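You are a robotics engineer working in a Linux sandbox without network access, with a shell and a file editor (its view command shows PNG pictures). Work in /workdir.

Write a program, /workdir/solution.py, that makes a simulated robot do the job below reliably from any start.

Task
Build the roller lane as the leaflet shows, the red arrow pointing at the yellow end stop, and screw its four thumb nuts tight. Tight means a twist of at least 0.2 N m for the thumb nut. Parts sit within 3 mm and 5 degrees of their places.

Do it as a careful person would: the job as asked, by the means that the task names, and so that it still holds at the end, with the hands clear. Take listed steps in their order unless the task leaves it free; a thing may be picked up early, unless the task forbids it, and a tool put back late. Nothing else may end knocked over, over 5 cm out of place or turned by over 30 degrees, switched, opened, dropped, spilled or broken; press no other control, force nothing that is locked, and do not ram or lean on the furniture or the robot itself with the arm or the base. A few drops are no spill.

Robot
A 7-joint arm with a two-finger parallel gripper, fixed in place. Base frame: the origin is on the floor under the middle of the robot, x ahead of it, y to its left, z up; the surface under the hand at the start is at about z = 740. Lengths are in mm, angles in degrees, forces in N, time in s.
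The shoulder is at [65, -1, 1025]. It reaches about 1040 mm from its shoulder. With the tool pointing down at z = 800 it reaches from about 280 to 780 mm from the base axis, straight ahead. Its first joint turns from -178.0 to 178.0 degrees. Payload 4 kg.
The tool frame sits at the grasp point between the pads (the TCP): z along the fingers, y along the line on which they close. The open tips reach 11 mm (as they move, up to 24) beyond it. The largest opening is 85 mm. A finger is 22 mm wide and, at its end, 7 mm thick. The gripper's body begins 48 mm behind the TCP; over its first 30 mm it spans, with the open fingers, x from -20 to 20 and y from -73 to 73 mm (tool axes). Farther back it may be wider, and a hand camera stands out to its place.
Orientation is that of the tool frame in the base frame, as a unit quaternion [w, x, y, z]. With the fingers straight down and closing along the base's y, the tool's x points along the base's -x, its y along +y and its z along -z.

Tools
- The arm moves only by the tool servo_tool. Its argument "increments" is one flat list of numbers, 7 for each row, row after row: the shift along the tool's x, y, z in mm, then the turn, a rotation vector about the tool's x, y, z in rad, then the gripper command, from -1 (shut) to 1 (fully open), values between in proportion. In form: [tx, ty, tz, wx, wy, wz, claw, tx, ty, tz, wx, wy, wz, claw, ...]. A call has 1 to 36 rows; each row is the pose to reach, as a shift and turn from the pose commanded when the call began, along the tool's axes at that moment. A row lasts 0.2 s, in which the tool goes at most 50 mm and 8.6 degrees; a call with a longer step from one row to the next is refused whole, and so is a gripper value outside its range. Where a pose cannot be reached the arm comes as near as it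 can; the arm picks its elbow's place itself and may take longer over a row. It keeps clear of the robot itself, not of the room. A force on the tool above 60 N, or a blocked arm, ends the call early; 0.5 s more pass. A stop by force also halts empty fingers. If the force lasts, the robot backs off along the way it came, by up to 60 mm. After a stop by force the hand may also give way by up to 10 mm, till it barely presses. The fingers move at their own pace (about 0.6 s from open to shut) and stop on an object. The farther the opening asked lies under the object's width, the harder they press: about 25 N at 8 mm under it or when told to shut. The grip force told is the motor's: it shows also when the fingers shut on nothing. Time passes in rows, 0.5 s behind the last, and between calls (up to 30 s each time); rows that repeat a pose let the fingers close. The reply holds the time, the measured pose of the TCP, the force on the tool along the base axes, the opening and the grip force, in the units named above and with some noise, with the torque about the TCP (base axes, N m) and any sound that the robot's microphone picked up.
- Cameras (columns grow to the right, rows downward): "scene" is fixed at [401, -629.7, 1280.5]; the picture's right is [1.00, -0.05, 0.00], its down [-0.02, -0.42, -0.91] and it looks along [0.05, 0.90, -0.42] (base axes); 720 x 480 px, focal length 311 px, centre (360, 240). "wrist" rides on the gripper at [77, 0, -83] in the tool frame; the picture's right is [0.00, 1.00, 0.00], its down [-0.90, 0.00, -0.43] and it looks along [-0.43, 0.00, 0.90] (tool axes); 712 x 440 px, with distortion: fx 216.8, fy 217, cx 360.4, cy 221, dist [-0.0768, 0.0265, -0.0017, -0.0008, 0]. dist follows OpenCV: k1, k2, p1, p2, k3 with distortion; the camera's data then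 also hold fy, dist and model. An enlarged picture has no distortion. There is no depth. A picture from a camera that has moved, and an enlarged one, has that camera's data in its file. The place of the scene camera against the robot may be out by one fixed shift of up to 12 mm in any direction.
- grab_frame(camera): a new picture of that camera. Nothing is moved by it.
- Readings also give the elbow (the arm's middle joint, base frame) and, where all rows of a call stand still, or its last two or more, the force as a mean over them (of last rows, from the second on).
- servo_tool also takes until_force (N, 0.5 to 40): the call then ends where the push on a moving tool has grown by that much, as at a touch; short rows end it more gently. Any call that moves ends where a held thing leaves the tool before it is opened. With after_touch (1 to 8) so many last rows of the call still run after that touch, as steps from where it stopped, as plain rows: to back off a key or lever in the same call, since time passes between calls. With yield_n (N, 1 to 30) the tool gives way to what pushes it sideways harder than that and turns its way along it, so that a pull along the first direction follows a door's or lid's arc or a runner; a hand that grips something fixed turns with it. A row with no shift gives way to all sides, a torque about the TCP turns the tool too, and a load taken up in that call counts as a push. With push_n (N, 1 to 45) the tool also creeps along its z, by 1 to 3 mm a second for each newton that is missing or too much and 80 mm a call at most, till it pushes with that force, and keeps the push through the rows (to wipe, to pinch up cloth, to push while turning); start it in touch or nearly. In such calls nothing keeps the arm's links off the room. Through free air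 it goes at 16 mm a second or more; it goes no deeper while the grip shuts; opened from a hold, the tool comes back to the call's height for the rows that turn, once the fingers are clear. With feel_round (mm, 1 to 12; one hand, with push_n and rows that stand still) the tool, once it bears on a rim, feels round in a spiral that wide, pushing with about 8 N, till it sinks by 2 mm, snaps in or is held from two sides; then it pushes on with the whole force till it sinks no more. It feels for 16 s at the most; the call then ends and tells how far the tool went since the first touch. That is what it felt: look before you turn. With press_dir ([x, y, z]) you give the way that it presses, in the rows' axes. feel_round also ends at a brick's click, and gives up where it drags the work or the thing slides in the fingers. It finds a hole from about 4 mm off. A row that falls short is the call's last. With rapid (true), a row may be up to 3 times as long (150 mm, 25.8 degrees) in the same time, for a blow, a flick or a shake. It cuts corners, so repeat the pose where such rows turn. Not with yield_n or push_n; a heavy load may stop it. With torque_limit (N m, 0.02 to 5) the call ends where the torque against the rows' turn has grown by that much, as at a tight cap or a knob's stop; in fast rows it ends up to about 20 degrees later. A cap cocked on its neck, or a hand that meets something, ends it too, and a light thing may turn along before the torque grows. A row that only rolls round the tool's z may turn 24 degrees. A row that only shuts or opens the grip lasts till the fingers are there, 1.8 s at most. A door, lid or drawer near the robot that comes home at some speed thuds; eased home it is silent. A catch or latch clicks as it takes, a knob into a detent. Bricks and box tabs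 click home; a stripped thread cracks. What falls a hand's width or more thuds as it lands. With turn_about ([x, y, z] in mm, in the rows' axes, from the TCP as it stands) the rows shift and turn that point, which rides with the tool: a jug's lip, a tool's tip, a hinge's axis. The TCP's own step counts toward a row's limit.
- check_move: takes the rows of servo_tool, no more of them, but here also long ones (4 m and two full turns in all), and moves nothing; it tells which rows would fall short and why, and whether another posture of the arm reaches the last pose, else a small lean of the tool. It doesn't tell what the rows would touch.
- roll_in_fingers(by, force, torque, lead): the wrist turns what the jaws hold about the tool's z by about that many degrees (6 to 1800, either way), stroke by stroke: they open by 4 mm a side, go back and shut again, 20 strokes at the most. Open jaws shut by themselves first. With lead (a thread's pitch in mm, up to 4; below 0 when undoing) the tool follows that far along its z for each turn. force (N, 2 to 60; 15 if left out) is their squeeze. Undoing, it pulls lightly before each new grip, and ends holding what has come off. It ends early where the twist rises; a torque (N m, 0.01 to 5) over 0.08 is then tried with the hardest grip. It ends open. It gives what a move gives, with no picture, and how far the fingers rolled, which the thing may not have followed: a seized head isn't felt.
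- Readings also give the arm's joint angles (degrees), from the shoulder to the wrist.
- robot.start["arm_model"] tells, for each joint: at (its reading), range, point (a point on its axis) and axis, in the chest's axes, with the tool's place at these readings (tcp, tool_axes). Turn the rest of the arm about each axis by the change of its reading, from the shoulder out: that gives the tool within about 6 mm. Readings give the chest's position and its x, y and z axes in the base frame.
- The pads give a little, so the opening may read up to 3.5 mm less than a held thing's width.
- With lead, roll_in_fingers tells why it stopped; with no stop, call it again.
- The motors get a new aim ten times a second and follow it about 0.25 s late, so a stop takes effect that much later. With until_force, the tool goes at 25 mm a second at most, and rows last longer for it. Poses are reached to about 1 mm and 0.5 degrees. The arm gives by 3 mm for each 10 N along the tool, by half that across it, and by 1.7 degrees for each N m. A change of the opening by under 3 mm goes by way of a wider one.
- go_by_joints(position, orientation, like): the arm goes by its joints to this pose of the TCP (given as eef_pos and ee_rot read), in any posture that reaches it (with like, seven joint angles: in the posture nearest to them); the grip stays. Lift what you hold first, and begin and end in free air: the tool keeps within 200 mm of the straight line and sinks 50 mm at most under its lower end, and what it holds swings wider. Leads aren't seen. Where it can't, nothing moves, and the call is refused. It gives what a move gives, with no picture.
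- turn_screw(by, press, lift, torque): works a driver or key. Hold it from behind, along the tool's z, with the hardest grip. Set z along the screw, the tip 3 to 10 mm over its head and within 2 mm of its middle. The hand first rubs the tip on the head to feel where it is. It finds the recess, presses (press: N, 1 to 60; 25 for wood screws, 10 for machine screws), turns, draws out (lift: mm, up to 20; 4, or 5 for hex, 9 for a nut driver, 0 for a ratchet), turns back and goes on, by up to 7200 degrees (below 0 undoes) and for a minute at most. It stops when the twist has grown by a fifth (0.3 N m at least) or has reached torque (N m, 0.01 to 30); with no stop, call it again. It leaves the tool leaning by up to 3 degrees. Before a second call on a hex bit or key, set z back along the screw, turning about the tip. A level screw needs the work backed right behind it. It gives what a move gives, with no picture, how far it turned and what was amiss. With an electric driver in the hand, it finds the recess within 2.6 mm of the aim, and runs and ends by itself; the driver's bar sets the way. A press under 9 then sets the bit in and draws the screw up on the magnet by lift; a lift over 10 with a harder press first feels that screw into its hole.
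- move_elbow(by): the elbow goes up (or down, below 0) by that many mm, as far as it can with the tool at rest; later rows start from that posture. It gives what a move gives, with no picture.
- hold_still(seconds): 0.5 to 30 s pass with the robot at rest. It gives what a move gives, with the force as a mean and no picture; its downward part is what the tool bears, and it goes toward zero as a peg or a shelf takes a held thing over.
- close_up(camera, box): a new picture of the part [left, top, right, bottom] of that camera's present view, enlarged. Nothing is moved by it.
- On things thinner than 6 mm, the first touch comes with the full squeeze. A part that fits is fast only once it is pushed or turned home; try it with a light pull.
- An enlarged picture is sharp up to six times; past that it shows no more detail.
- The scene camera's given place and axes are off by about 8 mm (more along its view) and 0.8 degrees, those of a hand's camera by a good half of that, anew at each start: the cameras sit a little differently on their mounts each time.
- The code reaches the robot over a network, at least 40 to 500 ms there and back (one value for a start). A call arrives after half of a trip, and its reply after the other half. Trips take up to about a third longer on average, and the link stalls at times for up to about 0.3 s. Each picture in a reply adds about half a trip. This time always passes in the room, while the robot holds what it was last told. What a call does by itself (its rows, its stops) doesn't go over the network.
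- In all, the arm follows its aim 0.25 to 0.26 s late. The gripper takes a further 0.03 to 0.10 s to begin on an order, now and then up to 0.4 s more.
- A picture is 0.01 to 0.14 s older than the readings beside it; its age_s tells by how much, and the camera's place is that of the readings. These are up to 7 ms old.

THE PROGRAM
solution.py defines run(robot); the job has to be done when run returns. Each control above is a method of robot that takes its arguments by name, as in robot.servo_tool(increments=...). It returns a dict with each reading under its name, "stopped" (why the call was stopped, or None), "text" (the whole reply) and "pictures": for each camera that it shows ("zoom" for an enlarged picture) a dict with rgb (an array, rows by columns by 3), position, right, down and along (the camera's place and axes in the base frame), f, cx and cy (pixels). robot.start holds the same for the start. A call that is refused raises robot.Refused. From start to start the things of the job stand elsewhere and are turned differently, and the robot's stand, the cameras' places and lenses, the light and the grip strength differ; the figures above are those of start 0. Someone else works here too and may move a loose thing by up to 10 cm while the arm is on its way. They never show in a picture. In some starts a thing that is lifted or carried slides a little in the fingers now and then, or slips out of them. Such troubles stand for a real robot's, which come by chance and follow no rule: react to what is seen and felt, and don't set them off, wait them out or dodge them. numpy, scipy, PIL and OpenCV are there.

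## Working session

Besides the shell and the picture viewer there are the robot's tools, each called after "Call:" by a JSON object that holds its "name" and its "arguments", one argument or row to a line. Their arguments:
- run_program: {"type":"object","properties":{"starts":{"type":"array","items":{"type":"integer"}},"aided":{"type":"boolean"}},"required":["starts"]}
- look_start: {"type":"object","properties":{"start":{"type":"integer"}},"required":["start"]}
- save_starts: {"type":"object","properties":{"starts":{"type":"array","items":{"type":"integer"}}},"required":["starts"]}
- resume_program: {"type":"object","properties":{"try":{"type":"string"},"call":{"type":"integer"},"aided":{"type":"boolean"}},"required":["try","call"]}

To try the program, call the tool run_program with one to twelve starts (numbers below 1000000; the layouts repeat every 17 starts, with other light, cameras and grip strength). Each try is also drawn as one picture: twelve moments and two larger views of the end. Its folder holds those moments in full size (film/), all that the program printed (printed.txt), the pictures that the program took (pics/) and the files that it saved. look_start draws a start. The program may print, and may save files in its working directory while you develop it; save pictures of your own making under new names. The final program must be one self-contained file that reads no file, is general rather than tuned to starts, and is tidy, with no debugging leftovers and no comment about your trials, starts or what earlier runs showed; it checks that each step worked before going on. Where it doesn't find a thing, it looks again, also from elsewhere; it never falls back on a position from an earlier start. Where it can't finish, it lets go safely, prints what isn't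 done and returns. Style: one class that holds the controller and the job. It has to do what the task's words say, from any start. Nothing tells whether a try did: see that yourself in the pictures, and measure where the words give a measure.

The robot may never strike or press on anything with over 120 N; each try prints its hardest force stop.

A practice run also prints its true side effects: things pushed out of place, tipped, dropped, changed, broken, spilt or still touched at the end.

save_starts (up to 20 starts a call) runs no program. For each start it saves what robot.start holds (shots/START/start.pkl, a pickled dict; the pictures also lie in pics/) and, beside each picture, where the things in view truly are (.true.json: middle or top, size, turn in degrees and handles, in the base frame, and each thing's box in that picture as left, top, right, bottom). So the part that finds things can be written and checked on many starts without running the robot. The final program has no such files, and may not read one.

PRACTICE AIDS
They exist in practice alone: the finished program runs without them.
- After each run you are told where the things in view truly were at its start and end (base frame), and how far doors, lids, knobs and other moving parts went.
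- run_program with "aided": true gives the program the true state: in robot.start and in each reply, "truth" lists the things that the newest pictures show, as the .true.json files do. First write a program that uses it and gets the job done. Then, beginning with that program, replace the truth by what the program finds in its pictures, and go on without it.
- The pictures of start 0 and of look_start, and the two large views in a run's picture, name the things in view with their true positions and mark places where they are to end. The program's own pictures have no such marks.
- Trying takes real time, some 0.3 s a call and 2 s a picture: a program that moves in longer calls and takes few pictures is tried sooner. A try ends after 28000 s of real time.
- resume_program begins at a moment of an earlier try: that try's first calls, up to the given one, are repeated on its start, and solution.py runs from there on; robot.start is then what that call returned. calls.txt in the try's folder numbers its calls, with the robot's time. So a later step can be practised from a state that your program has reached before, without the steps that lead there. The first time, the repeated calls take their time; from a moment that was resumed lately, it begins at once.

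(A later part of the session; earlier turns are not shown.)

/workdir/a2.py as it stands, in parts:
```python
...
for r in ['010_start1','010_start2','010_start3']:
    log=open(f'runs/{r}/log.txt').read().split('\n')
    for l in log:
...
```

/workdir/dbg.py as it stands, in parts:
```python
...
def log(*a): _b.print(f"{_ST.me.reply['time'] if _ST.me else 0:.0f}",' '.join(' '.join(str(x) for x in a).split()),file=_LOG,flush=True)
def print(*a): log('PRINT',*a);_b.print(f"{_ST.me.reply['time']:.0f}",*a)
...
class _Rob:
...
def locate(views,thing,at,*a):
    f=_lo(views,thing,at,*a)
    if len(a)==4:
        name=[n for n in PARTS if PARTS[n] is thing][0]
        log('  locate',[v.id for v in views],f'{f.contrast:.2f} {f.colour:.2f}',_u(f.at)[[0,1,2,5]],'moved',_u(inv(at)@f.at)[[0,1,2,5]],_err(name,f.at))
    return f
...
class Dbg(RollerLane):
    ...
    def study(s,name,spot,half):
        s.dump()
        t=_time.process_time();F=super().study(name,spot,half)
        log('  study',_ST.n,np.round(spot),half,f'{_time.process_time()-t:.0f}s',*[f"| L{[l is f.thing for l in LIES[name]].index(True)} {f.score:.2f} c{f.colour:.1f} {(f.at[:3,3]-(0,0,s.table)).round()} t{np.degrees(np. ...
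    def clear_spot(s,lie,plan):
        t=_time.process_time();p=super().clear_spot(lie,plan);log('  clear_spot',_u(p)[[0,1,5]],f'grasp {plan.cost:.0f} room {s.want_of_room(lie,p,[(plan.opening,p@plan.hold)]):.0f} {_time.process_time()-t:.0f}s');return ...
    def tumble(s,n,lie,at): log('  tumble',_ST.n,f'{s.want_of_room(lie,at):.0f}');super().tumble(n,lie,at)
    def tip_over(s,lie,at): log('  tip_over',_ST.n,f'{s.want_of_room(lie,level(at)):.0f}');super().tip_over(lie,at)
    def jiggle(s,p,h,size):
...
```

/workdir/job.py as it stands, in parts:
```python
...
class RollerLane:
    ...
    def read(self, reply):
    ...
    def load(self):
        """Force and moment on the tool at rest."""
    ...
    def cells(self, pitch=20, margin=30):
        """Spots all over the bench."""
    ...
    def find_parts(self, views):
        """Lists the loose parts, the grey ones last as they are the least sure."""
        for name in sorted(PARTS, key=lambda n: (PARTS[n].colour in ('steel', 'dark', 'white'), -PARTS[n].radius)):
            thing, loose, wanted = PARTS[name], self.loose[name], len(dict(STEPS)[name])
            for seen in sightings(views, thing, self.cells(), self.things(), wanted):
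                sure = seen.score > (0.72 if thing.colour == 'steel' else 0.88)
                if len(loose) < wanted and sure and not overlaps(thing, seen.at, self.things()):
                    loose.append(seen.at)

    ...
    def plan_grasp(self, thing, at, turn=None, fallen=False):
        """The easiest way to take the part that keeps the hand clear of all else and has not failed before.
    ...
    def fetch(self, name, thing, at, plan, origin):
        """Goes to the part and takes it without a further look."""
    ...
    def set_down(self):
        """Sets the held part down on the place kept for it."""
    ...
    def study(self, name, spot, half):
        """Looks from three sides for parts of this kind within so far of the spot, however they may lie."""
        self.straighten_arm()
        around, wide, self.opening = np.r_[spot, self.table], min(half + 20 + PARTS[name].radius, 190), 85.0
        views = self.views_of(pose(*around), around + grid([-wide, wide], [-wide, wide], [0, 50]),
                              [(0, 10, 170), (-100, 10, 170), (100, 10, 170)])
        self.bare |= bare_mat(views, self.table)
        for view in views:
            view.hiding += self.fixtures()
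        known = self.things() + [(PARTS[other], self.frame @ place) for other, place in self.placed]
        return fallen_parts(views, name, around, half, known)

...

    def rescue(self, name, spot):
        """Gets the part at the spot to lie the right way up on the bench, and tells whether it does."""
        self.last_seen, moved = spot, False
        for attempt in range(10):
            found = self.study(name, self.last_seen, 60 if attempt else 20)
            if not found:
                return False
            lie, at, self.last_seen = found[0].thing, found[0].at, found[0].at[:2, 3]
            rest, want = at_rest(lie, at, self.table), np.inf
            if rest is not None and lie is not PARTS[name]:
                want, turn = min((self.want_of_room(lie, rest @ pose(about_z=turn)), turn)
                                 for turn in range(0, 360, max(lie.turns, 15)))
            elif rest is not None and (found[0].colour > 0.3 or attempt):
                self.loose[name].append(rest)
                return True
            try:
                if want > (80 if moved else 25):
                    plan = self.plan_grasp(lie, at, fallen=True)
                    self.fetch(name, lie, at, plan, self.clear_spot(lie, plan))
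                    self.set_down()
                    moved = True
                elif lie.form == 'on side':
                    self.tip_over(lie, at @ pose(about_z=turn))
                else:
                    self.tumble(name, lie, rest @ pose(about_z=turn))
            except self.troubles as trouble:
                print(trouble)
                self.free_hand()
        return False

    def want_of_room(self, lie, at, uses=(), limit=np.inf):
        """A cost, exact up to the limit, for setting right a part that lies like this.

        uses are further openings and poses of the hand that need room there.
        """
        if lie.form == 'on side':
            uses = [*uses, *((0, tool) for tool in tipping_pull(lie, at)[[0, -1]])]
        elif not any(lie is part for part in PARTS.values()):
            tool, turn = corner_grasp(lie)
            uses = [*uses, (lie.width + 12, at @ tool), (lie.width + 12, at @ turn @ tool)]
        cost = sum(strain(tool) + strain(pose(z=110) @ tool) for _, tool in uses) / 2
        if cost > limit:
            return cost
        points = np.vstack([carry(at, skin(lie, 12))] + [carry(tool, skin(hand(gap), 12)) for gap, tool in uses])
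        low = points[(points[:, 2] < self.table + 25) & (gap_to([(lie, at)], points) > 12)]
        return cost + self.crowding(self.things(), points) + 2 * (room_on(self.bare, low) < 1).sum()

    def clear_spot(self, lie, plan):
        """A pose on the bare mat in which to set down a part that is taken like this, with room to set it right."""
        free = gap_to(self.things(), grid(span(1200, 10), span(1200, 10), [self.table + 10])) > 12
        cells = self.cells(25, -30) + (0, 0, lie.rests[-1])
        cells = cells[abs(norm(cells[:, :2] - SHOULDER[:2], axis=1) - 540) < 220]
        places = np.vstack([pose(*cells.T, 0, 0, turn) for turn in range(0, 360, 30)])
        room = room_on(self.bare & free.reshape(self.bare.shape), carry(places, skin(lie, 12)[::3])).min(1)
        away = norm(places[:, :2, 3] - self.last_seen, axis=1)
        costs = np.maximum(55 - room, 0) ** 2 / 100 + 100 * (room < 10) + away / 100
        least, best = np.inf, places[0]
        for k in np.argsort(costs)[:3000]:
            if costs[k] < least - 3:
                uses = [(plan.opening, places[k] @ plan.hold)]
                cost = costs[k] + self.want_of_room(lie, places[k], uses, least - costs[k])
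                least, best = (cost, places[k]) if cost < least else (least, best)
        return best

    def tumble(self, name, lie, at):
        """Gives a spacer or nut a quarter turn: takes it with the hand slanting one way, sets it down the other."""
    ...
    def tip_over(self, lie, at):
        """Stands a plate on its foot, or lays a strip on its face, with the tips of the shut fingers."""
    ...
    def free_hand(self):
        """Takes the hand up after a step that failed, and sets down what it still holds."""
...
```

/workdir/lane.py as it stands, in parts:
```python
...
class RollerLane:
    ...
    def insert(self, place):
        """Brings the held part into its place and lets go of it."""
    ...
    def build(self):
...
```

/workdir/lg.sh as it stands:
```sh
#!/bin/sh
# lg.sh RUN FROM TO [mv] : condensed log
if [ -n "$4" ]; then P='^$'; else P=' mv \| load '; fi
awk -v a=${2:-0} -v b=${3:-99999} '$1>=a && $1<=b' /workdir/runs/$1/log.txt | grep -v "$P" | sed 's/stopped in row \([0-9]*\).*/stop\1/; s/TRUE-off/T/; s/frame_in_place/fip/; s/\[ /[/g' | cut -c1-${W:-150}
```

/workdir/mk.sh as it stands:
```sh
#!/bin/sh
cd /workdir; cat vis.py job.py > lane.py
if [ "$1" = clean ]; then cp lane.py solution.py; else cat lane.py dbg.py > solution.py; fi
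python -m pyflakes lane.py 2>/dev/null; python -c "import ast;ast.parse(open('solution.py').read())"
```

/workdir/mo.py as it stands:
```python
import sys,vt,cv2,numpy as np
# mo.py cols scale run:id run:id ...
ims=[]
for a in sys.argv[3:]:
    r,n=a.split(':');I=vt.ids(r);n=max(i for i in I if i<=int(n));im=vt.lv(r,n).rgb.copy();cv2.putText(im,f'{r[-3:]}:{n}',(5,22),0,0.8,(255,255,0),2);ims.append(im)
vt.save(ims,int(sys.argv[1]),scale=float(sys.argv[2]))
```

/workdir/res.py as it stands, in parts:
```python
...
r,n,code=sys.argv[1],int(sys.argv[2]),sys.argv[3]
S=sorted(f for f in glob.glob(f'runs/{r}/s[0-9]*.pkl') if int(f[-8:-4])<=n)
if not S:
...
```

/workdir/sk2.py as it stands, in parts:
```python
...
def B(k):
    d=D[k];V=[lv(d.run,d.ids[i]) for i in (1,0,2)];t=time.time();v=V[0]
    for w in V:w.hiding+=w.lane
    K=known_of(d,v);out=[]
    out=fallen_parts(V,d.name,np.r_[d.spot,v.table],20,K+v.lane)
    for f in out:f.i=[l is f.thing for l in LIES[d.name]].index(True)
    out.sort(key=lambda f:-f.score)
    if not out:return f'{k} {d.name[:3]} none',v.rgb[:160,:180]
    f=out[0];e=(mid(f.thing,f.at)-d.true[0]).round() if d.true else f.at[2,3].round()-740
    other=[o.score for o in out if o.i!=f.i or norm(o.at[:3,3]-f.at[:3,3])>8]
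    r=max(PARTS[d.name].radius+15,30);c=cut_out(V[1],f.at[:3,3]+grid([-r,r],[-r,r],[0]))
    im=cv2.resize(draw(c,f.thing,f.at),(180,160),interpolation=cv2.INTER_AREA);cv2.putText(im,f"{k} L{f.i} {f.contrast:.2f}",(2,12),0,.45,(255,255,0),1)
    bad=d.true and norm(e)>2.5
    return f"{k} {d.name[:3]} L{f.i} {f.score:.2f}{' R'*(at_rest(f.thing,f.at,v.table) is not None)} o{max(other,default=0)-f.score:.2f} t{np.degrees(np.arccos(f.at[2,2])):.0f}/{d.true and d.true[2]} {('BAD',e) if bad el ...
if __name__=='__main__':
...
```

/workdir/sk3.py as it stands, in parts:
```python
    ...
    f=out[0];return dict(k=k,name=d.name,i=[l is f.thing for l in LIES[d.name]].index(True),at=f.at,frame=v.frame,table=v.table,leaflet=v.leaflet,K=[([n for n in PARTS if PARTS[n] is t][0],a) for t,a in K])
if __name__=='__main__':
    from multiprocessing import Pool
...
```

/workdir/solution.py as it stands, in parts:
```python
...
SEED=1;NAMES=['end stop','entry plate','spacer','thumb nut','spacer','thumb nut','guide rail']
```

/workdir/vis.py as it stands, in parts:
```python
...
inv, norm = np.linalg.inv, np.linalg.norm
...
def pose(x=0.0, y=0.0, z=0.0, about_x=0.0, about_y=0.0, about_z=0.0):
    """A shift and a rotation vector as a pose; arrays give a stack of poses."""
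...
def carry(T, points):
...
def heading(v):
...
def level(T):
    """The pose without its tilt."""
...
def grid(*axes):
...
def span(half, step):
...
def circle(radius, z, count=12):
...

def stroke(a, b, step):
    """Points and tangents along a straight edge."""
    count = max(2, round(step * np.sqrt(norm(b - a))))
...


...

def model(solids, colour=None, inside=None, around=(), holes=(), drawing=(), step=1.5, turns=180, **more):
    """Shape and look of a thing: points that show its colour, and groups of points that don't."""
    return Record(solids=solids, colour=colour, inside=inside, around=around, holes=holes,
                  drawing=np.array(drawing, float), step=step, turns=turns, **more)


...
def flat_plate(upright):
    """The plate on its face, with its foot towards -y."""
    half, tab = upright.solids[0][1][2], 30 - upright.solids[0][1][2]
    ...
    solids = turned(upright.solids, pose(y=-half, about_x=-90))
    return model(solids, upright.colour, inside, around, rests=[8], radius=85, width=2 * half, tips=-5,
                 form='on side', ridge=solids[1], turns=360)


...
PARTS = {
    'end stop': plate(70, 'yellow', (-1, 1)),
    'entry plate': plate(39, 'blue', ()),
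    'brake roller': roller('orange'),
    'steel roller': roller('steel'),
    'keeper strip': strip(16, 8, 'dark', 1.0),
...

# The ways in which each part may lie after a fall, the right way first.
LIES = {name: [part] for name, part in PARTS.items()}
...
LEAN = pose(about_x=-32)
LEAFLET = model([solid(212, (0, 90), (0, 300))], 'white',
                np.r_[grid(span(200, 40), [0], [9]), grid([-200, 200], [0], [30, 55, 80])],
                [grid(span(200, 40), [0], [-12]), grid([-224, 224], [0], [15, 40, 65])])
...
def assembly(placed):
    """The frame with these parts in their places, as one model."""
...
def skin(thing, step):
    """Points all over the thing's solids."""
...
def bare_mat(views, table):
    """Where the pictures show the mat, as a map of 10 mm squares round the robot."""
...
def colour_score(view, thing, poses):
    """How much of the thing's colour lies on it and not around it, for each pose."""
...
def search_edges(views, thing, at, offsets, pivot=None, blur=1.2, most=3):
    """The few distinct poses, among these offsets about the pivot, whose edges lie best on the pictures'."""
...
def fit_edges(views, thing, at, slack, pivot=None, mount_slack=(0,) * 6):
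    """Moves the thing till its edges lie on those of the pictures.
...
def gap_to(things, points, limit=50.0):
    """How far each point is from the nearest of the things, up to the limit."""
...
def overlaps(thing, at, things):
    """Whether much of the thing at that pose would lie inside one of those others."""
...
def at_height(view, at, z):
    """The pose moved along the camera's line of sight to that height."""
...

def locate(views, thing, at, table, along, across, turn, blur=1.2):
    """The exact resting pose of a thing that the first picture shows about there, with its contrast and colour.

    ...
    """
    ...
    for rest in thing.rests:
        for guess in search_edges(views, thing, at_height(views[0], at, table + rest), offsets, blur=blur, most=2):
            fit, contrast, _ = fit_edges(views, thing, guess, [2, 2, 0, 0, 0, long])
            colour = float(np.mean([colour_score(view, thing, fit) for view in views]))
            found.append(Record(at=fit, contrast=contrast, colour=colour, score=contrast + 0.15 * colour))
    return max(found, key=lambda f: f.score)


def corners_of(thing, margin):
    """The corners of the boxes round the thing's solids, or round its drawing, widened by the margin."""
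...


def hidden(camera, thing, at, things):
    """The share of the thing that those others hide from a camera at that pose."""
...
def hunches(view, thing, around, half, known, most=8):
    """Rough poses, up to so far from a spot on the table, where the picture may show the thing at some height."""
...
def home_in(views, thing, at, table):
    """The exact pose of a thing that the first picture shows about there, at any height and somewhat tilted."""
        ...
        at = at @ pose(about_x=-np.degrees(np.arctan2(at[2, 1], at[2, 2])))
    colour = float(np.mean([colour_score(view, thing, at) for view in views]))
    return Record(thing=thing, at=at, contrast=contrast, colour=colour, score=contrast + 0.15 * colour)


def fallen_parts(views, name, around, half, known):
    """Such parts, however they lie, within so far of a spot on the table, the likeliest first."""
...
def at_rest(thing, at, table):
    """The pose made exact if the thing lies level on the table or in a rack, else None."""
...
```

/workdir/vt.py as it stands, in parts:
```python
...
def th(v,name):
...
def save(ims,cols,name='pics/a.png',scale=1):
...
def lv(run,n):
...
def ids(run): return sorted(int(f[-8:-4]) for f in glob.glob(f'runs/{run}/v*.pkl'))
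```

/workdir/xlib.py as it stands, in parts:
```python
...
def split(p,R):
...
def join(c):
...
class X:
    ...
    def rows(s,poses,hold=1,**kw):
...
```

```bash
cd /workdir && cat > /tmp/f.py <<'E'
import sys;sys.path.insert(0,'/workdir')
from vt import *
def go(r,n,name,spot,half):
    I=[i for i in ids(r) if i<=n][-3:];V=[lv(r,i) for i in I];v=V[0]
    for w in V:w.hiding+=w.lane
    around=np.r_[spot,v.table]
    for lie in LIES[name]:
        for at in hunches(v,lie,around,half,[],5):
            f=home_in(V,lie,at,v.table);print(lie.form,(at[:3,3]-(0,0,740)).round(),round(heading(at[:,0])),'->',(f.at[:3,3]-(0,0,740)).round(),round(heading(f.at[:,0])),f'{f.score:.2f} c{f.colour:.2f} t{np.degrees(np.arccos(f.at[2,2])):.0f}')
    print();return [w.rgb for w in V]
save(go('024_start119',146,'entry plate',(797,99),20)+go('024_start125',144,'entry plate',(798,27),20),3,scale=.62)
E
python /tmp/f.py
```

```text
plate [805. 119.  -0.] 132 -> [804. 105.   8.] 133 0.63 c0.79 t46
plate [789.  91.  -0.] 132 -> [808. 109.  16.] 133 0.71 c0.82 t59
on side [797. 107.  48.] 132 -> [797.  99.  28.] 133 0.78 c0.93 t9
on side [793.  87.  48.] 123 -> [797.  99.  28.] 133 0.78 c0.93 t9
on side [809. 119.  48.] -11 -> [796. 105.  11.] -31 0.49 c0.43 t23

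plate [814.  31.  -0.] 57 -> [808.  19. -14.] 62 0.49 c0.75 t47
plate [790.  31.  -0.] 57 -> [783.  36.  -6.] 60 0.70 c0.56 t73
on side [810.  43.   8.] 57 -> [798.  27.  -0.] 60 0.53 c0.68 t5
on side [786.  39.   8.] 28 -> [797.  27.   0.] 59 0.48 c0.62 t5
```

View /workdir/pics/a.png

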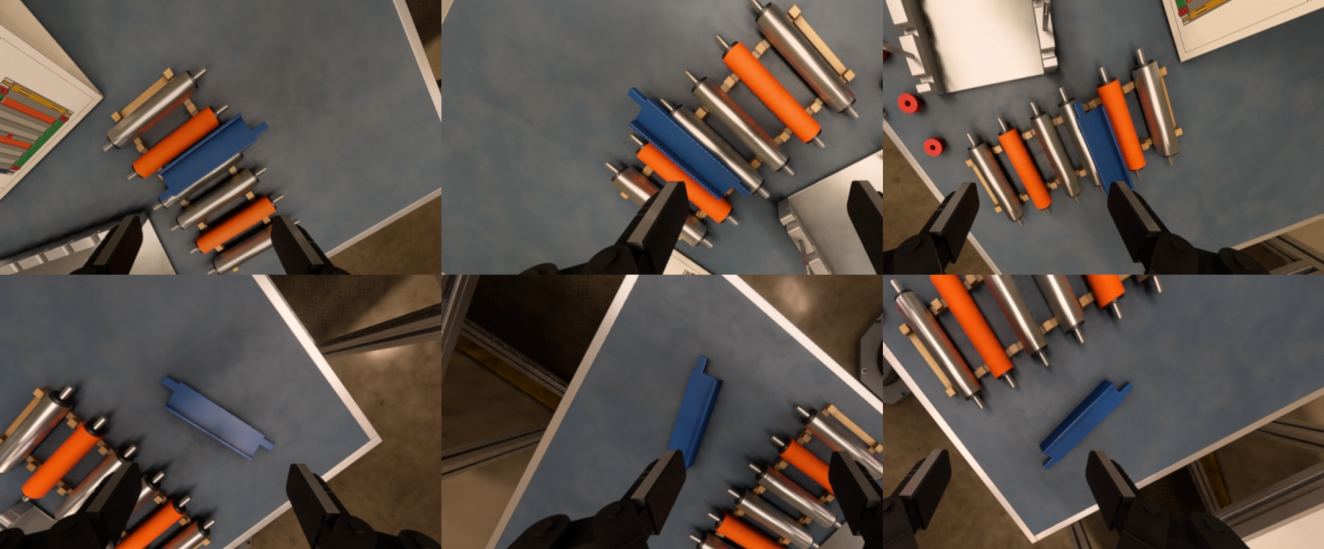

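```bash
cd /workdir && W=150 ./lg.sh 024_start125 484 520 mv | grep -v load| cut -c1-135 | head -14; echo; W=150 ./lg.sh 024_start125 645 660 mv | cut -c1-150; python mo.py 3 0.62 024_start125:216 024_start125:222 024_start125:286
```

```text
484 study 222 [316. 363.] 20 3s | L1 0.88 c0.9 [316. 362. 9.] t4 R T [-0.1 0.1 -0.6] tilt 90
484 plan [119. -30. -4.] 34.0 37
484 clear_spot [275. 500. 180.] grasp 37 room 89 1s
492 mv 9 [281.5 369.2 808.9] miss [0.3 -0.8 0.4 0.1 0. 0. ] True F [0.1, -0.1, -0.5] [0.02, -0.03, -0.02] w 33.4 [91 39 16 115 39 34 64
493 mv 2 [289.9 367.5 794.2] miss [-0.1 -0. 0.3 0.1 0. 0.2] True F [-0.6, 0.0, 0.0] [-0.03, 0.01, -0.03] w 33.4 [90 41 16 115 40 32 63]
495 mv 6 [303.7 364.6 770. ] miss [-0.5 0.8 0.4 0.1 0. 0.2] True F [0.4, 0.2, 0.1] [-0.01, 0.0, 0.0] w 33.4 [89 44 18 115 42 27 61]
498 mv 4 [282. 369.7 808.8] miss [0.1 0.1 -1.1 -0.2 -0. -0.3] True F [0.2, 0.4, 0.1] [-0.01, 0.0, 0.0] w 24.0 [91 39 16 114 38 34 64]
508 mv 44 [275. 488.1 798.8] miss [-0.8 0.4 -0.9 -0.3 0. 0.1] True F [0.1, 0.3, -0.5] [-0.01, -0.01, -0.03] w 24.0 [86 45 42 117 -97 43
508 ! servo_tool stop17
513 mv 18 [275. 488.1 764.8] miss [-2.4 -0.3 -4.9 -0.4 0.2 -0.1] False F [-0.5, -1.5, 0.4] [-0.04, -0.01, 0.04] w 24.0 [84 49 40 118 -1
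516 mv 4 [275.3 487.7 800.3] miss [0.1 -0.1 -0.3 0.4 0.2 -0.2] True F [-0.5, 0.1, -0.4] [0.04, 0.01, -0.02] w 30.3 [85 44 41 117 -96 42
517 mv 3 [275.4 487.6 888.1] miss [1. -0.8 -0.7 0.2 -0. -0.1] True F [0.1, 0.3, -0.1] [0.01, 0.01, 0.01] w 30.3 [90 34 48 114 -76 43 -8
518 mv 1 [276. 486.7 888.2] miss [0.4 -0.1 0.1 0. -0.1 0.1] True F [0.5, 0.3, -0.2] [-0.02, 0.01, -0.03] w 30.3 [90 34 48 114 -76 43 -8

645 load [-0.24 0.03 0.01 0.01 -0.04 0.02]
645 study 286 [275. 500.] 60 5s | L1 0.95 c1.0 [274. 502. 10.] t4 R T [0.8 -0.8 -1.6] tilt 90
645 tumble 286 40
652 mv 9 [259.5 501.7 812.7] miss [-0.5 0.7 -1.4 0.2 -0. -0.4] True F [0.0, -0.1, -0.3] [0.02, -0.02, -0.03] w 28.4 [76 50 -20 94 66 62 44]
654 mv 2 [259.5 501.7 795.7] miss [0.8 0.2 0. -0.2 -0.2 -0.1] True F [-0.8, -0.1, 0.2] [-0.01, 0.02, -0.02] w 28.4 [77 52 -20 95 68 60 41]
654 ! servo_tool stop5
656 mv 6 [259.5 501.7 767.7] miss [-8.6 -0.5 -11.4 -0.1 -0.1 -0. ] False F [-0.2, 0.2, 0.3] [0.02, -0.01, 0.01] w 28.4 [77 53 -19 95 69 59 40]
658 mv 2 [259.5 501.7 812.7] miss [-0.6 0.4 0.4 -0.1 0.3 0.6] True F [0.2, 0.1, 0.0] [0.01, 0.03, 0.02] w 28.4 [76 50 -20 95 66 61 43]
658 PRINT the fingers did not get the spacer
659 mv 3 [260. 502. 887.7] miss [-0. -0.5 -0.3 0. 0.1 0. ] True F [-0.3, -0.1, 0.8] [0.01, 0.03, -0.01] w 28.4 [74 43 -23 92 60 67 52]
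```

View /workdir/pics/a.png

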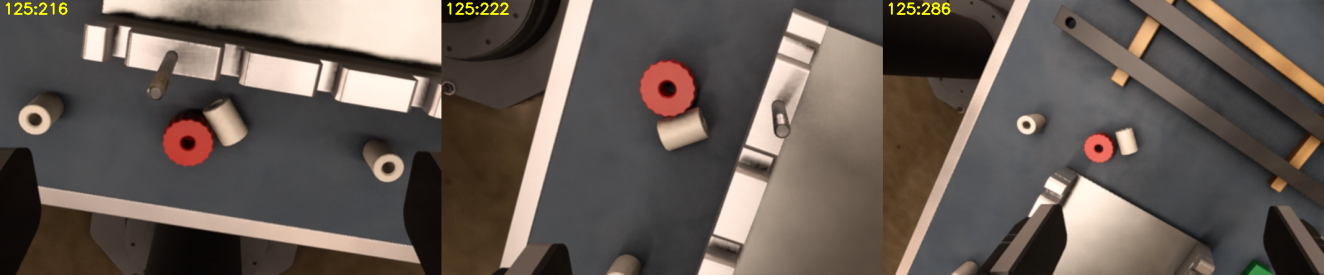

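```bash
cd /workdir && python - <<'E'
s=open('vis.py').read()
s=s.replace("""def model(solids, colour=None, inside=None, around=(), holes=(), drawing=(), step=1.5, turns=180, **more):""",
"""def model(solids, colour=None, inside=None, around=(), holes=(), drawing=(), step=1.5, turns=180, lean=0, **more):""")
s=s.replace("step=step, turns=turns, **more)","step=step, turns=turns, lean=lean, **more)")
s=s.replace('''    """The plate on its face, with its foot towards -y."""''','''    """The plate on its face, with its foot towards -y; it leans, as the foot is wider than the top."""''')
s=s.replace("""    return model(solids, upright.colour, inside, around, rests=[8], radius=85, width=2 * half, tips=-5,
                 form='on side', ridge=solids[1], turns=360)""","""    corners = corners_of(model(solids), 0)
    lean = min(heading((y + half - 4, z + 11)) for _, y, z in corners if y > 0)
    return model(solids, upright.colour, inside, around, rests=[8], radius=85, width=2 * half, tips=-5,
                 form='on side', ridge=solids[1], turns=360, lean=lean)""")
# move corners_of up
a=s.index("def corners_of");b=s.index("def hidden(")
co=s[a:b];s=s[:a]+s[b:]
s=s.replace("def stroke(a, b, step):",co+"def stroke(a, b, step):")
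s=s.replace("""        for guess in search_edges(views, thing, at_height(views[0], at, table + rest), offsets, blur=blur, most=2):
            fit, contrast, _ = fit_edges(views, thing, guess, [2, 2, 0, 0, 0, long])
""","""        start = level(at_height(views[0], at, table + rest))
        for guess in search_edges(views, thing, start @ pose(about_x=-thing.lean), offsets, start, blur, 2):
            fit, contrast, _ = fit_edges(views, thing, guess, [2, 2, 0, 0, 0, long], level(guess))
""")
s=s.replace("""            found.append(Record(at=fit, contrast=contrast, colour=colour, score=contrast + 0.15 * colour))
    return max(found, key=lambda f: f.score)
""","""            found.append(verdict(views, thing, fit, contrast, resting=True))
    return max(found, key=lambda f: f.score)
""").replace("""            colour = float(np.mean([colour_score(view, thing, fit) for view in views]))
""","")
s=s.replace("def locate(views",'''def verdict(views, thing, at, contrast, resting):
    """How well the pictures bear out a thing at that pose."""
    colour = float(np.mean([colour_score(view, thing, at) for view in views]))
    return Record(thing=thing, at=at, contrast=contrast, colour=colour, score=contrast + 0.15 * colour, resting=resting)


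def locate(views''')
s=s.replace("""    colour = float(np.mean([colour_score(view, thing, at) for view in views]))
    return Record(thing=thing, at=at, contrast=contrast, colour=colour, score=contrast + 0.15 * colour)
""","""    return verdict(views, thing, at, contrast, resting=False)
""")
a=s.index("def fallen_parts")
s=s[:a]+'''def readings(views, lie, at, table):
    """The ways to read a hunch: at any height and tilt, or resting, and either way round."""
    turns = [(0, 0, 0)] + [(0, 0, 180)] * (lie.turns == 360) + list(circle(40, 0, 5)) * (lie is PARTS['thumb nut'])
    free = [home_in(views, lie, at @ pose(0, 0, 0, *turn), table) for turn in turns]
    best = max(free, key=lambda seen: seen.score)
    starts = [level(best.at) @ pose(about_z=turn) for turn in range(0, lie.turns, 180) if best.score > 0.35]
    return free + [locate(views, lie, start, table, 4 + lie.radius / 10, 5, 6) for start in starts]


def possible(seen, known, table):
    """Whether the thing can be there, with the table under it and the known things about.

    A clear sighting counts for more than the place of a loose thing of another colour, which may have been pushed.
    """
    lane = [(thing, at) for thing, at in known if thing.colour is None]
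    clear = seen.score > 0.8 or seen.thing.colour not in GREYS and seen.colour > 0.6
    firm = [(thing, at) for thing, at in known if not clear or thing.colour in (None, seen.thing.colour)]
    sunk = seen.resting and gap_to(lane, carry(seen.at, skin(seen.thing, 5))).min() < -2
    return (seen.at[2, 2] > 0.4 and carry(seen.at, seen.thing.inside)[:, 2].min() > table - 2
            and not sunk and not overlaps(seen.thing, seen.at, firm))


def fallen_parts(views, name, around, half, known):
    """Such parts, however they lie, within so far of a spot on the table, the likeliest first."""
    alike = [(thing, at) for thing, at in known if thing is PARTS[name]]
    found, sure = [], []
    for lie in LIES[name]:
        for at in hunches(views[0], lie, around, half, alike, 12 if lie.colour == 'steel' else 5):
            found += readings(views, lie, at, around[2])
    for seen in sorted(found, key=lambda seen: -seen.score - 0.05 * seen.resting):
        if seen.score > 0.58 and possible(seen, known + [(other.thing, other.at) for other in sure], around[2]):
            sure.append(seen)
    return sure
'''
s=s.replace("# The ways in which each part may lie","GREYS = ('steel', 'dark', 'white')\n\n# The ways in which each part may lie")
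open('vis.py','w').write(s)
s=open('job.py').read()
s=s.replace("PARTS[n].colour in ('steel', 'dark', 'white')","PARTS[n].colour in GREYS")
s=s.replace("""        self.bare |= bare_mat(views, self.table)
""","""        near = (abs(grid(span(1200, 10), span(1200, 10)) - spot) < 0.6 * wide).all(1)
        self.bare = self.bare & ~near.reshape(self.bare.shape) | bare_mat(views, self.table)
""")
a=s.index("    def rescue");b=s.index("    def want_of_room")
s=s[:a]+'''    def rescue(self, name, spot):
        """Gets the part at the spot to lie the right way up on the bench, and tells whether it does."""
        self.last_seen, half, moved = spot, 20, False
        for attempt in range(12):
            found = self.study(name, self.last_seen, half)
            if not found and (half == 160 or not attempt):
                return False
            if not found or half == 160:
                self.last_seen, half = (found[0].at[:2, 3], 20) if found else (self.last_seen, 160)
                continue
            seen, self.last_seen, half = found[0], found[0].at[:2, 3], 60
            if seen.resting and seen.thing is PARTS[name]:
                self.loose[name].append(seen.at)
                return True
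            try:
                moved |= self.mend(name, seen, 80 if moved else 25)
            except self.troubles as trouble:
                print(trouble)
                self.free_hand()
        return False

    def mend(self, name, seen, most):
        """Turns a fallen part over if it has room for that; else moves it to a clear spot, and tells that it did."""
        lie = seen.thing
        guises = [seen.at @ pose(about_z=turn) for turn in range(0, 360, max(lie.turns, 15)) if seen.resting]
        want, at = min(((self.want_of_room(lie, at), at) for at in guises), key=lambda guise: guise[0],
                       default=(np.inf, seen.at))
        if want > most:
            plan = self.plan_grasp(lie, at, fallen=True)
            self.fetch(name, lie, at, plan, self.clear_spot(lie, plan))
            self.set_down()
        elif lie.form == 'on side':
            self.tip_over(lie, at)
        else:
            self.tumble(name, lie, at)
        return want > most

'''+s[b:]
s=s.replace("""        places = np.vstack([pose(*cells.T, 0, 0, turn) for turn in range(0, 360, 30)])
""","""        places = np.vstack([pose(*cells.T, 0, 0, turn) for turn in range(0, 360, 30)]) @ pose(about_x=-lie.lean)
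""")
open('job.py','w').write(s)
s=open('dbg.py').read()
s=s.replace("{' R'*(at_rest(f.thing,f.at,s.table) is not None)}","{' R'*f.resting}").replace("s.want_of_room(lie,level(at))","s.want_of_room(lie,at)")
s=s.replace("    if len(a)==4:\n","    if len(a)==4 and a[1] in(8,40) and a[2]!=5:\n")
open('dbg.py','w').write(s)
E
./mk.sh; python -c "
from vis import *
print([(n,l.lean) for n in LIES for l in LIES[n] if l.lean])"
cat > sk5.py <<'E'
# replay the narrow studies of logged runs
from vt import *
import re
def jobs(runs):
    for r in runs:
        name=None
        for l in open(f'runs/{r}/log.txt'):
            m=re.match(r'\d+ (?:DROP|PICK) (\D+?) (?:\[|call)',l)
            if m:name=m[1]
            m=re.match(r'\d+ study (\d+) \[(.*?)\] (\d+)',l)
            if m:yield r,int(m[1]),name,np.array(m[2].split(),float),int(m[3])
def mid(thing,at):
    c=corners_of(thing,0);return carry(at,((c.min(0)+c.max(0))/2)[None])[0]
def B(j):
    r,n,name,spot,half=j;I=[i for i in ids(r) if i<=n][-3:];V=[lv(r,i) for i in I];v=V[0]
    S=pickle.load(open(sorted(f for f in glob.glob(f'runs/{r}/s[0-9]*.pkl') if int(f[-8:-4])<I[0])[-1],'rb'))
    lane=[(assembly(v.placed),v.frame),(LEAFLET,v.leaflet@LEAN)]
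    for w in V:w.hiding+=lane
    K=lane+[(PARTS[k],a) for k in S['loose'] for a in S['loose'][k]]+v.lane[1:];t=time.process_time()
    F=fallen_parts(V,name,np.r_[spot,v.table],half,K);t=time.process_time()-t
    if not F:return f'{n}{name[:2]} -'
    f=F[0];T=[x for w in V for x in th(w,name)];c=mid(f.thing,f.at);x=min(T,key=lambda x:norm(x['centre']-c),default=None)
    return f"{n}{name[:2]} L{[l is f.thing for l in LIES[name]].index(True)}{'R'*f.resting} {f.score:.2f} z{f.at[2,3]-v.table:.0f}"+(f" e{norm(x['centre']-c):.0f}" if x else f' h{heading(f.at[:,0]):.0f}' if f.thing.form=='lying' else '')+f' +{len(F)-1}'*(len(F)>1)+f' {t:.0f}s'*(t>14)
if __name__=='__main__':
    from multiprocessing import Pool
    for r in sys.argv[2:]:
        J=[j for j in jobs([r]) if (j[4]==160)==(sys.argv[1]=='w')]
        with Pool(2) as p: print(r,' | '.join(p.map(B,J,1)),flush=True)
E
time python sk5.py n 024_start119 024_start125 024_start131
```

```text
[('end stop', np.float64(4.610649318660621)), ('entry plate', np.float64(12.875001559612482))]
024_start119 73en L1 0.87 z34 e1 | 93en L1R 0.88 z8 e1 | 110en L0R 0.81 z0 e1 | 146en L1 0.78 z29 e3 | 164en L1 0.79 z29 e3 | 222sp L0 0.75 z6 e1 | 241sp L0R 0.92 z0 e1 | 270th L0 0.92 z42 | 291th L0R 0.94 z0 | 322sp L1R 0.87 z8 e1 | 341sp L1R 0.91 z8 e1 | 362sp L0R 0.92 z0 e1 | 397th L1R 0.81 z13 h91 | 416th L1R 0.76 z13 h150 | 435th L0R 0.95 z0 | 452th - | 517gu L0 0.93 z14 e0 | 538gu L0R 0.92 z0 e1
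024_start125 70en L0R 0.86 z0 e0 | 107en L1R 0.80 z8 e1 | 126en L1R 0.74 z8 e1 | 144en L1R 0.77 z8 e1 | 164en L1R 0.77 z8 e1 | 182en L1R 0.77 z8 e1 | 222sp L1R 0.84 z8 e1 | 244sp - | 264sp L1R 0.86 z8 e1 | 286sp L1R 0.93 z8 e1 | 301sp L1R 0.93 z8 e1 | 316sp L1R 0.92 z8 e1 | 331sp L1R 0.93 z8 e1 | 352sp L0R 0.95 z0 e1 | 391th L0R 0.90 z0 | 420gu L0R 0.93 z0 e1
024_start131 75en L1R 0.91 z8 e2 | 90en L0R 0.87 z0 e1 | 119en L0 0.82 z24 e2 | 140en L0R 0.70 z0 e0 | 171sp L0 0.91 z17 e1 | 192sp L0R 0.97 z0 e1 | 224th L0R 0.91 z0 | 253sp L0R 0.93 z0 e1 | 282th L2R 0.93 z0 | 301th L2R 0.94 z0 | 324th L1R 0.78 z13 h-91 | 346th L2R 0.94 z0 | 368th L1R 0.79 z13 h-90 | 390th L2R 0.94 z0 | 415th L1R 0.80 z13 h-91 | 439th L1R 0.79 z13 h-91 | 458th L1R 0.78 z13 h-92 | 480th L0R 0.94 z0 | 511gu L1 0.92 z27 e1 +1 | 532gu L1R 0.91 z11 e1 | 550gu L1R 0.91 z11 e1 | 566gu L1R 0.90 z11 e1 | 584gu L1R 0.89 z11 e1 | 600gu L0R 0.93 z0 e1 +1
real	2m3.513s
user	3m51.982s
sys	0m2.125s
```

```bash
cd /workdir && sed -i "s/{' R'\*(at_rest(f.thing,f.at,v.table) is not None)}/{' R'*f.resting}/; /out.sort(key/d; s/ o{max(other,default=0)-f.score:.2f}//" sk2.py && time python sk2.py; time python sk5.py w 024_start119 024_start125 024_start131 024_start120
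```

```text
7 bra L0 0.83 t13/84 | 16 bra L0 0.83 R t0/144 | 21 bra L0 0.84 R t0/18 | 32 bra L0 0.81 R t0/93 ('BAD', array([-1., 0., -4.])) | 40 bra L0 0.83 R t0/54 ('BAD', array([-1., -0., -5.])) | 51 bra L0 0.78 R t0/20 ('BAD', array([-1., -0., -5.])) | 64 bra L0 0.80 t2/18 | 70 bra L0 0.86 R tnan/0 ('BAD', array([-1., 1., -5.])) | 3 end L0 0.86 R t0/0 | 12 end L1 0.98 t5/82 | 22 end L1 0.95 R t5/94 | 34 end L0 0.88 t26/26 | 38 end L0 0.81 R t0/0 | 54 end L1 0.94 R t5/94 | 57 end L1 0.90 t29/102 | 68 end L0 0.91 R tnan/0 | 1 ent L0 0.81 t21/21 | 9 ent L0 0.79 R t0/0 | 24 ent L0 0.78 R t0/0 | 29 ent L1 0.83 t20/87 | 37 ent L0 0.78 t34/40 | 46 ent L1 0.86 t14/93 | 63 ent L0 0.73 R t0/0 | 66 ent L1 0.85 t29/111 | 2 gui L0 0.94 R t0/0 | 10 gui L0 0.96 R t0/180 | 25 gui L0 0.94 t11/170 | 30 gui L0 0.95 t5/3 | 44 gui L0 0.97 R tnan/0 | 52 gui L1 0.95 t14/105 | 62 gui L0 0.88 t13/10 | 11 kee L0 0.82 t13/19 | 26 kee L0 0.86 t34/36 | 27 kee L0 0.80 t8/9 | 42 kee L0 0.82 t4/3 | 53 kee L0 0.88 R t0/180 | 56 kee L1 0.88 t16/111 | 0 spa L0 0.92 R t0/0 | 4 spa L0 0.91 R tnan/0 | 14 spa L0 0.79 t1/0 | 19 spa L1 0.93 R t0/90 | 28 spa L1 0.66 t2/90 | 36 spa L0 0.79 R t0/0 | 39 spa L0 0.79 R t0/0 | 48 spa L0 0.95 R t0/0 | 50 spa L1 0.93 R t0/90 | 58 spa L1 0.83 R tnan/90 | 60 spa L0 0.93 R t0/0 | 71 spa L0 0.95 R t0/0 | 72 spa L0 0.93 R t0/180 | 5 ste L0 0.66 R t0/0 ('BAD', array([-1., 0., -6.])) | 15 ste L0 0.68 t1/0 | 23 ste L0 0.68 t1/0 | 35 ste L0 0.64 R t0/46 | 43 ste none | 49 ste L0 0.66 R t0/15 | 61 ste L0 0.64 R t0/82 | 73 ste L0 0.71 t2/3 | 6 thu L0 0.92 R t0/None -1.0 | 8 thu L0 0.97 t1/None 6.0 | 13 thu L2 0.97 R t0/None 0.0 | 17 thu L0 0.95 R t0/None 0.0 | 18 thu L0 0.89 t41/None 6.0 | 20 thu L2 0.98 R t0/None 0.0 | 31 thu L1 0.82 R tnan/None 13.0 | 33 thu L1 0.85 t45/None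 14.0 | 41 thu L0 0.92 R t0/None 0.0 | 45 thu L0 0.91 R t0/None 0.0 | 47 thu L0 0.99 t1/None 7.0 | 55 thu L0 0.99 t2/None 6.0 | 59 thu L0 0.89 R t0/None -1.0 | 65 thu L0 0.86 t43/None 6.0 | 67 thu L2 0.98 R t0/None 0.0 | 69 thu L1 0.69 t26/None 13.0
024_start119 64en L1 0.85 z34 e1 | 135en L1 0.81 z30 e2 | 155en L1 0.84 z31 e1 | 173en L1 0.77 z30 e1 +2 | 182en L1 0.78 z30 e2 | 191en L1 0.80 z29 e3 +1 | 213sp L0R 0.63 z0 e5 +1 | 261th L0 0.89 z41 +3 17s | 313sp L1R 0.86 z8 e1 +2 | 386th L1R 0.71 z13 h-90 | 461th - | 470th - | 479th - | 488th - | 508gu L0 0.92 z14 e0
024_start125 61en L0R 0.84 z0 e1 | 96en L1R 0.77 z8 e1 | 135en L1R 0.71 z8 e1 | 153en L1R 0.74 z8 e2 | 173en L1R 0.76 z8 e2 | 191en - | 211sp L1R 0.90 z8 e1 | 255sp L1R 0.80 z8 e2 +1 | 382th L0R 0.96 z0 +1 15s | 411gu L0R 0.93 z0 e1
024_start131 64en L1R 0.90 z8 e2 | 110en L0 0.80 z23 e3 | 162sp L0 0.95 z18 e2 | 215th L0R 0.97 z0 +1 | 244sp L0R 0.98 z0 e1 | 273th L2R 0.92 z0 | 502gu L1 0.91 z26 e1
024_start120 66en L1 0.95 z14 e1 | 256en - | 265en L1 0.81 z13 e3 | 276en - | 285en - | 306en L0R 0.77 z0 e1 | 335sp L1R 0.92 z8 e1 +1 | 402th L2R 0.95 z0 +1 | 614th - | 623th - | 632th - | 641th - | 665sp L1R 0.94 z8 e1 | 706sp L0 0.69 z62 e72 | 724sp L1R 0.60 z8 e273 | 742sp - | 751sp - | 782th L2R 0.97 z0 | 884gu L0 0.97 z19 e1 +2/workdir/sk2.py:17: RuntimeWarning: invalid value encountered in arccos
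  return f"{k} {d.name[:3]} L{f.i} {f.score:.2f}{' R'*f.resting} t{np.degrees(np.arccos(f.at[2,2])):.0f}/{d.true and d.true[2]} {('BAD',e) if bad else '' if d.true else e}",im
/workdir/sk2.py:17: RuntimeWarning: invalid value encountered in arccos
  return f"{k} {d.name[:3]} L{f.i} {f.score:.2f}{' R'*f.resting} t{np.degrees(np.arccos(f.at[2,2])):.0f}/{d.true and d.true[2]} {('BAD',e) if bad else '' if d.true else e}",im

real	2m28.479s
user	4m44.179s
sys	0m2.245s

real	3m2.550s
user	5m43.351s
sys	0m1.933s
```

```bash
cd /workdir && python - <<'E'
s=open('vis.py').read()
s=s.replace("""    sunk = seen.resting and gap_to(lane, carry(seen.at, skin(seen.thing, 5))).min() < -2
    return (seen.at[2, 2] > 0.4 and carry(seen.at, seen.thing.inside)[:, 2].min() > table - 2
            and not sunk and not overlaps(seen.thing, seen.at, firm))
""","""    points = carry(seen.at, seen.thing.inside)
    if seen.resting and gap_to(lane, points * (1, 1, 0) + (0, 0, table + 2.5)).min() < -2:
        return False
    return seen.at[2, 2] > 0.4 and points[:, 2].min() > table - 2 and not overlaps(seen.thing, seen.at, firm)
""")
open('vis.py','w').write(s)
E
sed -i 's/np.arccos(f.at\[2,2\])/np.arccos(min(1,f.at[2,2]))/' sk2.py; python sk2.py 32 40 51 70 5 35 61 43
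cat > /tmp/code.txt <<'E'
name='guide rail';spot=np.array([628,-52.])
for k in range(3):
    f=me.study(name,spot,60)[0];spot=f.at[:2,3]
    if f.thing is PARTS[name]:break
    me.mend(name,f,80)
E
python res.py 024_start131 532 "$(cat /tmp/code.txt)"
```

```text
32 bra L0 0.83 t1/93 ('BAD', array([-1., 0., -3.])) | 40 bra L0 0.85 t0/54 ('BAD', array([-1., -0., -3.])) | 51 bra L0 0.78 R t0/20 ('BAD', array([-1., -0., -5.])) | 70 bra L0 0.86 t1/0 | 5 ste L0 0.68 t0/0 ('BAD', array([-1., 0., -3.])) | 35 ste L0 0.65 t1/46 | 61 ste L0 0.64 R t0/82 | 43 ste none
```

Call:
{"name": "resume_program", "arguments": {
  "try": "024_start131",
  "call": 532,
  "aided": true
}}

```text
start 131: the program ran to its end; ended at 1315 s after 29 calls; force stops 0; side effects: none; picture: runs/025_start131/film.png
truly, at the start (base frame, mm): lane frame middle [361.0, 382.0, 787.0], turned -46.0 degrees; steel roller middle [651.0, 183.0, 760.0], turned 50.0 degrees; steel roller middle [554.0, 69.0, 760.0], turned 50.0 degrees; brake roller middle [586.0, 107.0, 760.0], turned 50.0 degrees; steel roller middle [716.0, 259.0, 760.0], turned 50.0 degrees; steel roller middle [619.0, 145.0, 760.0], turned 50.0 degrees; brake roller middle [683.0, 221.0, 760.0], turned 50.0 degrees; end stop middle [-80.0, 693.0, 775.0], turned -69.0 degrees; entry plate middle [797.0, 34.0, 759.0], turned -84.0 degrees; spacer middle [-31.0, 499.0, 751.0], turned 2.0 degrees; spacer middle [159.0, 418.0, 751.0], turned -95.0 degrees; keeper strip middle [197.0, 548.0, 756.0], turned 42.0 degrees; guide rail middle [130.0, 623.0, 758.0], turned 42.0 degrees; spacer middle [202.0, 324.0, 751.0], turned 125.0 degrees; spacer middle [368.0, 213.0, 751.0], turned -48.0 degrees; keeper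 strip middle [165.0, 584.0, 756.0], turned 42.0 degrees
truly, at the end (base frame, mm): lane frame middle [361.0, 382.0, 787.0], turned -46.0 degrees; steel roller middle [651.0, 183.0, 760.0], turned 50.0 degrees; steel roller middle [554.0, 69.0, 760.0], turned 50.0 degrees; brake roller middle [586.0, 107.0, 760.0], turned 50.0 degrees; steel roller middle [716.0, 259.0, 760.0], turned 50.0 degrees; steel roller middle [619.0, 145.0, 760.0], turned 50.0 degrees; brake roller middle [683.0, 221.0, 760.0], turned 50.0 degrees; end stop middle [36.0, 687.0, 775.0], turned -65.0 degrees; entry plate middle [581.0, 420.0, 759.0], turned -119.0 degrees; spacer middle [-31.0, 499.0, 751.0], turned 2.0 degrees; spacer middle [159.0, 418.0, 751.0], turned -95.0 degrees; keeper strip middle [197.0, 548.0, 756.0], turned 42.0 degrees; guide rail middle [617.0, -66.0, 746.0], turned -30.0 degrees; spacer middle [204.0, 328.0, 751.0], turned 130.0 degrees; spacer middle [475.0, 500.0, 751.0], turned -121.0 degrees; keeper strip middle [165.0, 584.0, 756.0], turned 42.0 degrees
```

```bash
cd /workdir; W=120 ./lg.sh 025_start131 0 9999 mv | grep -A7 "study\|tip_over" | grep -v "load\|NEWPOS"
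```

```text
1275 study 545 [628. -52.] 60 5s | L1 0.91 c1.0 [626. -49. 11.] t0 R T [-0.2 -0.1 0.7] tilt 90
1275 tip_over 545 2
1283 mv 9 [629.3 -42.8 823.4] miss [0.1 0.8 0.6 -0.1 -0.3 -0.2] True F [-0.7, 0.5, 0.9] [0.0, 0.0, 0.0] w 0.2 [12 55 19 
1284 mv 2 [629.3 -42.8 793.4] miss [-0.3 0. -0.3 0.5 -0.1 0.2] True F [-0.7, -0.2, 0.7] [-0.02, 0.0, 0.0] w 0.2 [11 57 1
1285 mv 1 [629.3 -42.8 793.4] miss [0.3 -0.3 -0.7 -0.1 -0.1 -0.1] True F [0.5, 0.2, -0.1] [0.01, 0.02, -0.02] w 0.2 [12 
1285 ! servo_tool stop8
1288 mv 14 [629.3 -42.8 773.4] miss [-3.9 -0.6 -12.4 -0.2 -0.2 -0.2] False F [-0.3, 0.4, 0.2] [-0.03, 0.0, 0.03] w 0.2 [
1293 mv 22 [642.4 -20.3 786.4] miss [-1.7 0.3 21.9 -0. 0.4 0.2] False F [-5.2, 0.7, 15.2] [0.08, 0.09, -0.02] w 0.2 [12 
1295 mv 5 [642.5 -20.6 801. ] miss [1.8 -0.2 9.5 0.1 -0.2 0.1] True F [0.4, -0.3, 0.4] [0.0, -0.01, 0.02] w 0.2 [13 59 1
--
1314 study 561 [626. -49.] 60 5s | L0 0.91 c1.0 [617. -66. 0.] t0 R T [0.4 0. 0.7] tilt 180
```

```bash
cd /workdir && cat > inj.py <<'E'

# ---- injected slips (development only)
class _Slip(_Rob):
    def __getattr__(s,k):
        g=_Rob.__getattr__(s,k)
        if k!='servo_tool':return g
        def h(**kw):
            me=_ST.me;rows=np.array(kw['increments']).reshape(-1,7)
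            if me and me.held and len(kw)==1 and len(me.placed) in _ST.slips and len(rows)>3:
                _ST.left=_ST.slips[len(me.placed)]
                if _ST.left<len(rows)-1 or hasattr(me.held,'load'):
                    del _ST.slips[len(me.placed)]
                    if not hasattr(me.held,'load'):
                        k=_ST.left;rows=np.vstack([rows,rows[[-1]*min(6,36-len(rows))]])[:36];rows[k:k+3,6]=(me.held.width+14)/42.5-1
                        log('DROP',me.held.name,'[] row',k,'of',len(rows),'call',_ST.n);kw['increments']=rows.ravel().tolist()
                else:_ST.slips[len(me.placed)]-=len(rows)-1
            return g(**kw)
        return h
def run(robot):
    rng=np.random.default_rng(int(abs(robot.start['eef_pos'][1])*10+robot.start['pictures']['wrist']['rgb'].sum())+SEED)
    _ST.slips={int(i):int(rng.integers(0,26)) for i in rng.choice(20,NSLIP,replace=False)}
    me=_ST.me=Dbg(_Slip(robot));log('slips',_ST.slips)
    try: me.build()
    except Exception: log(_tb.format_exc());raise
E
./mk.sh; cp job.py job_v5.py; cp vis.py vis_v5.py; (cat lane.py dbg.py inj.py; echo "SEED=1;NSLIP=3") > solution.py
```

```text
(no output)
```

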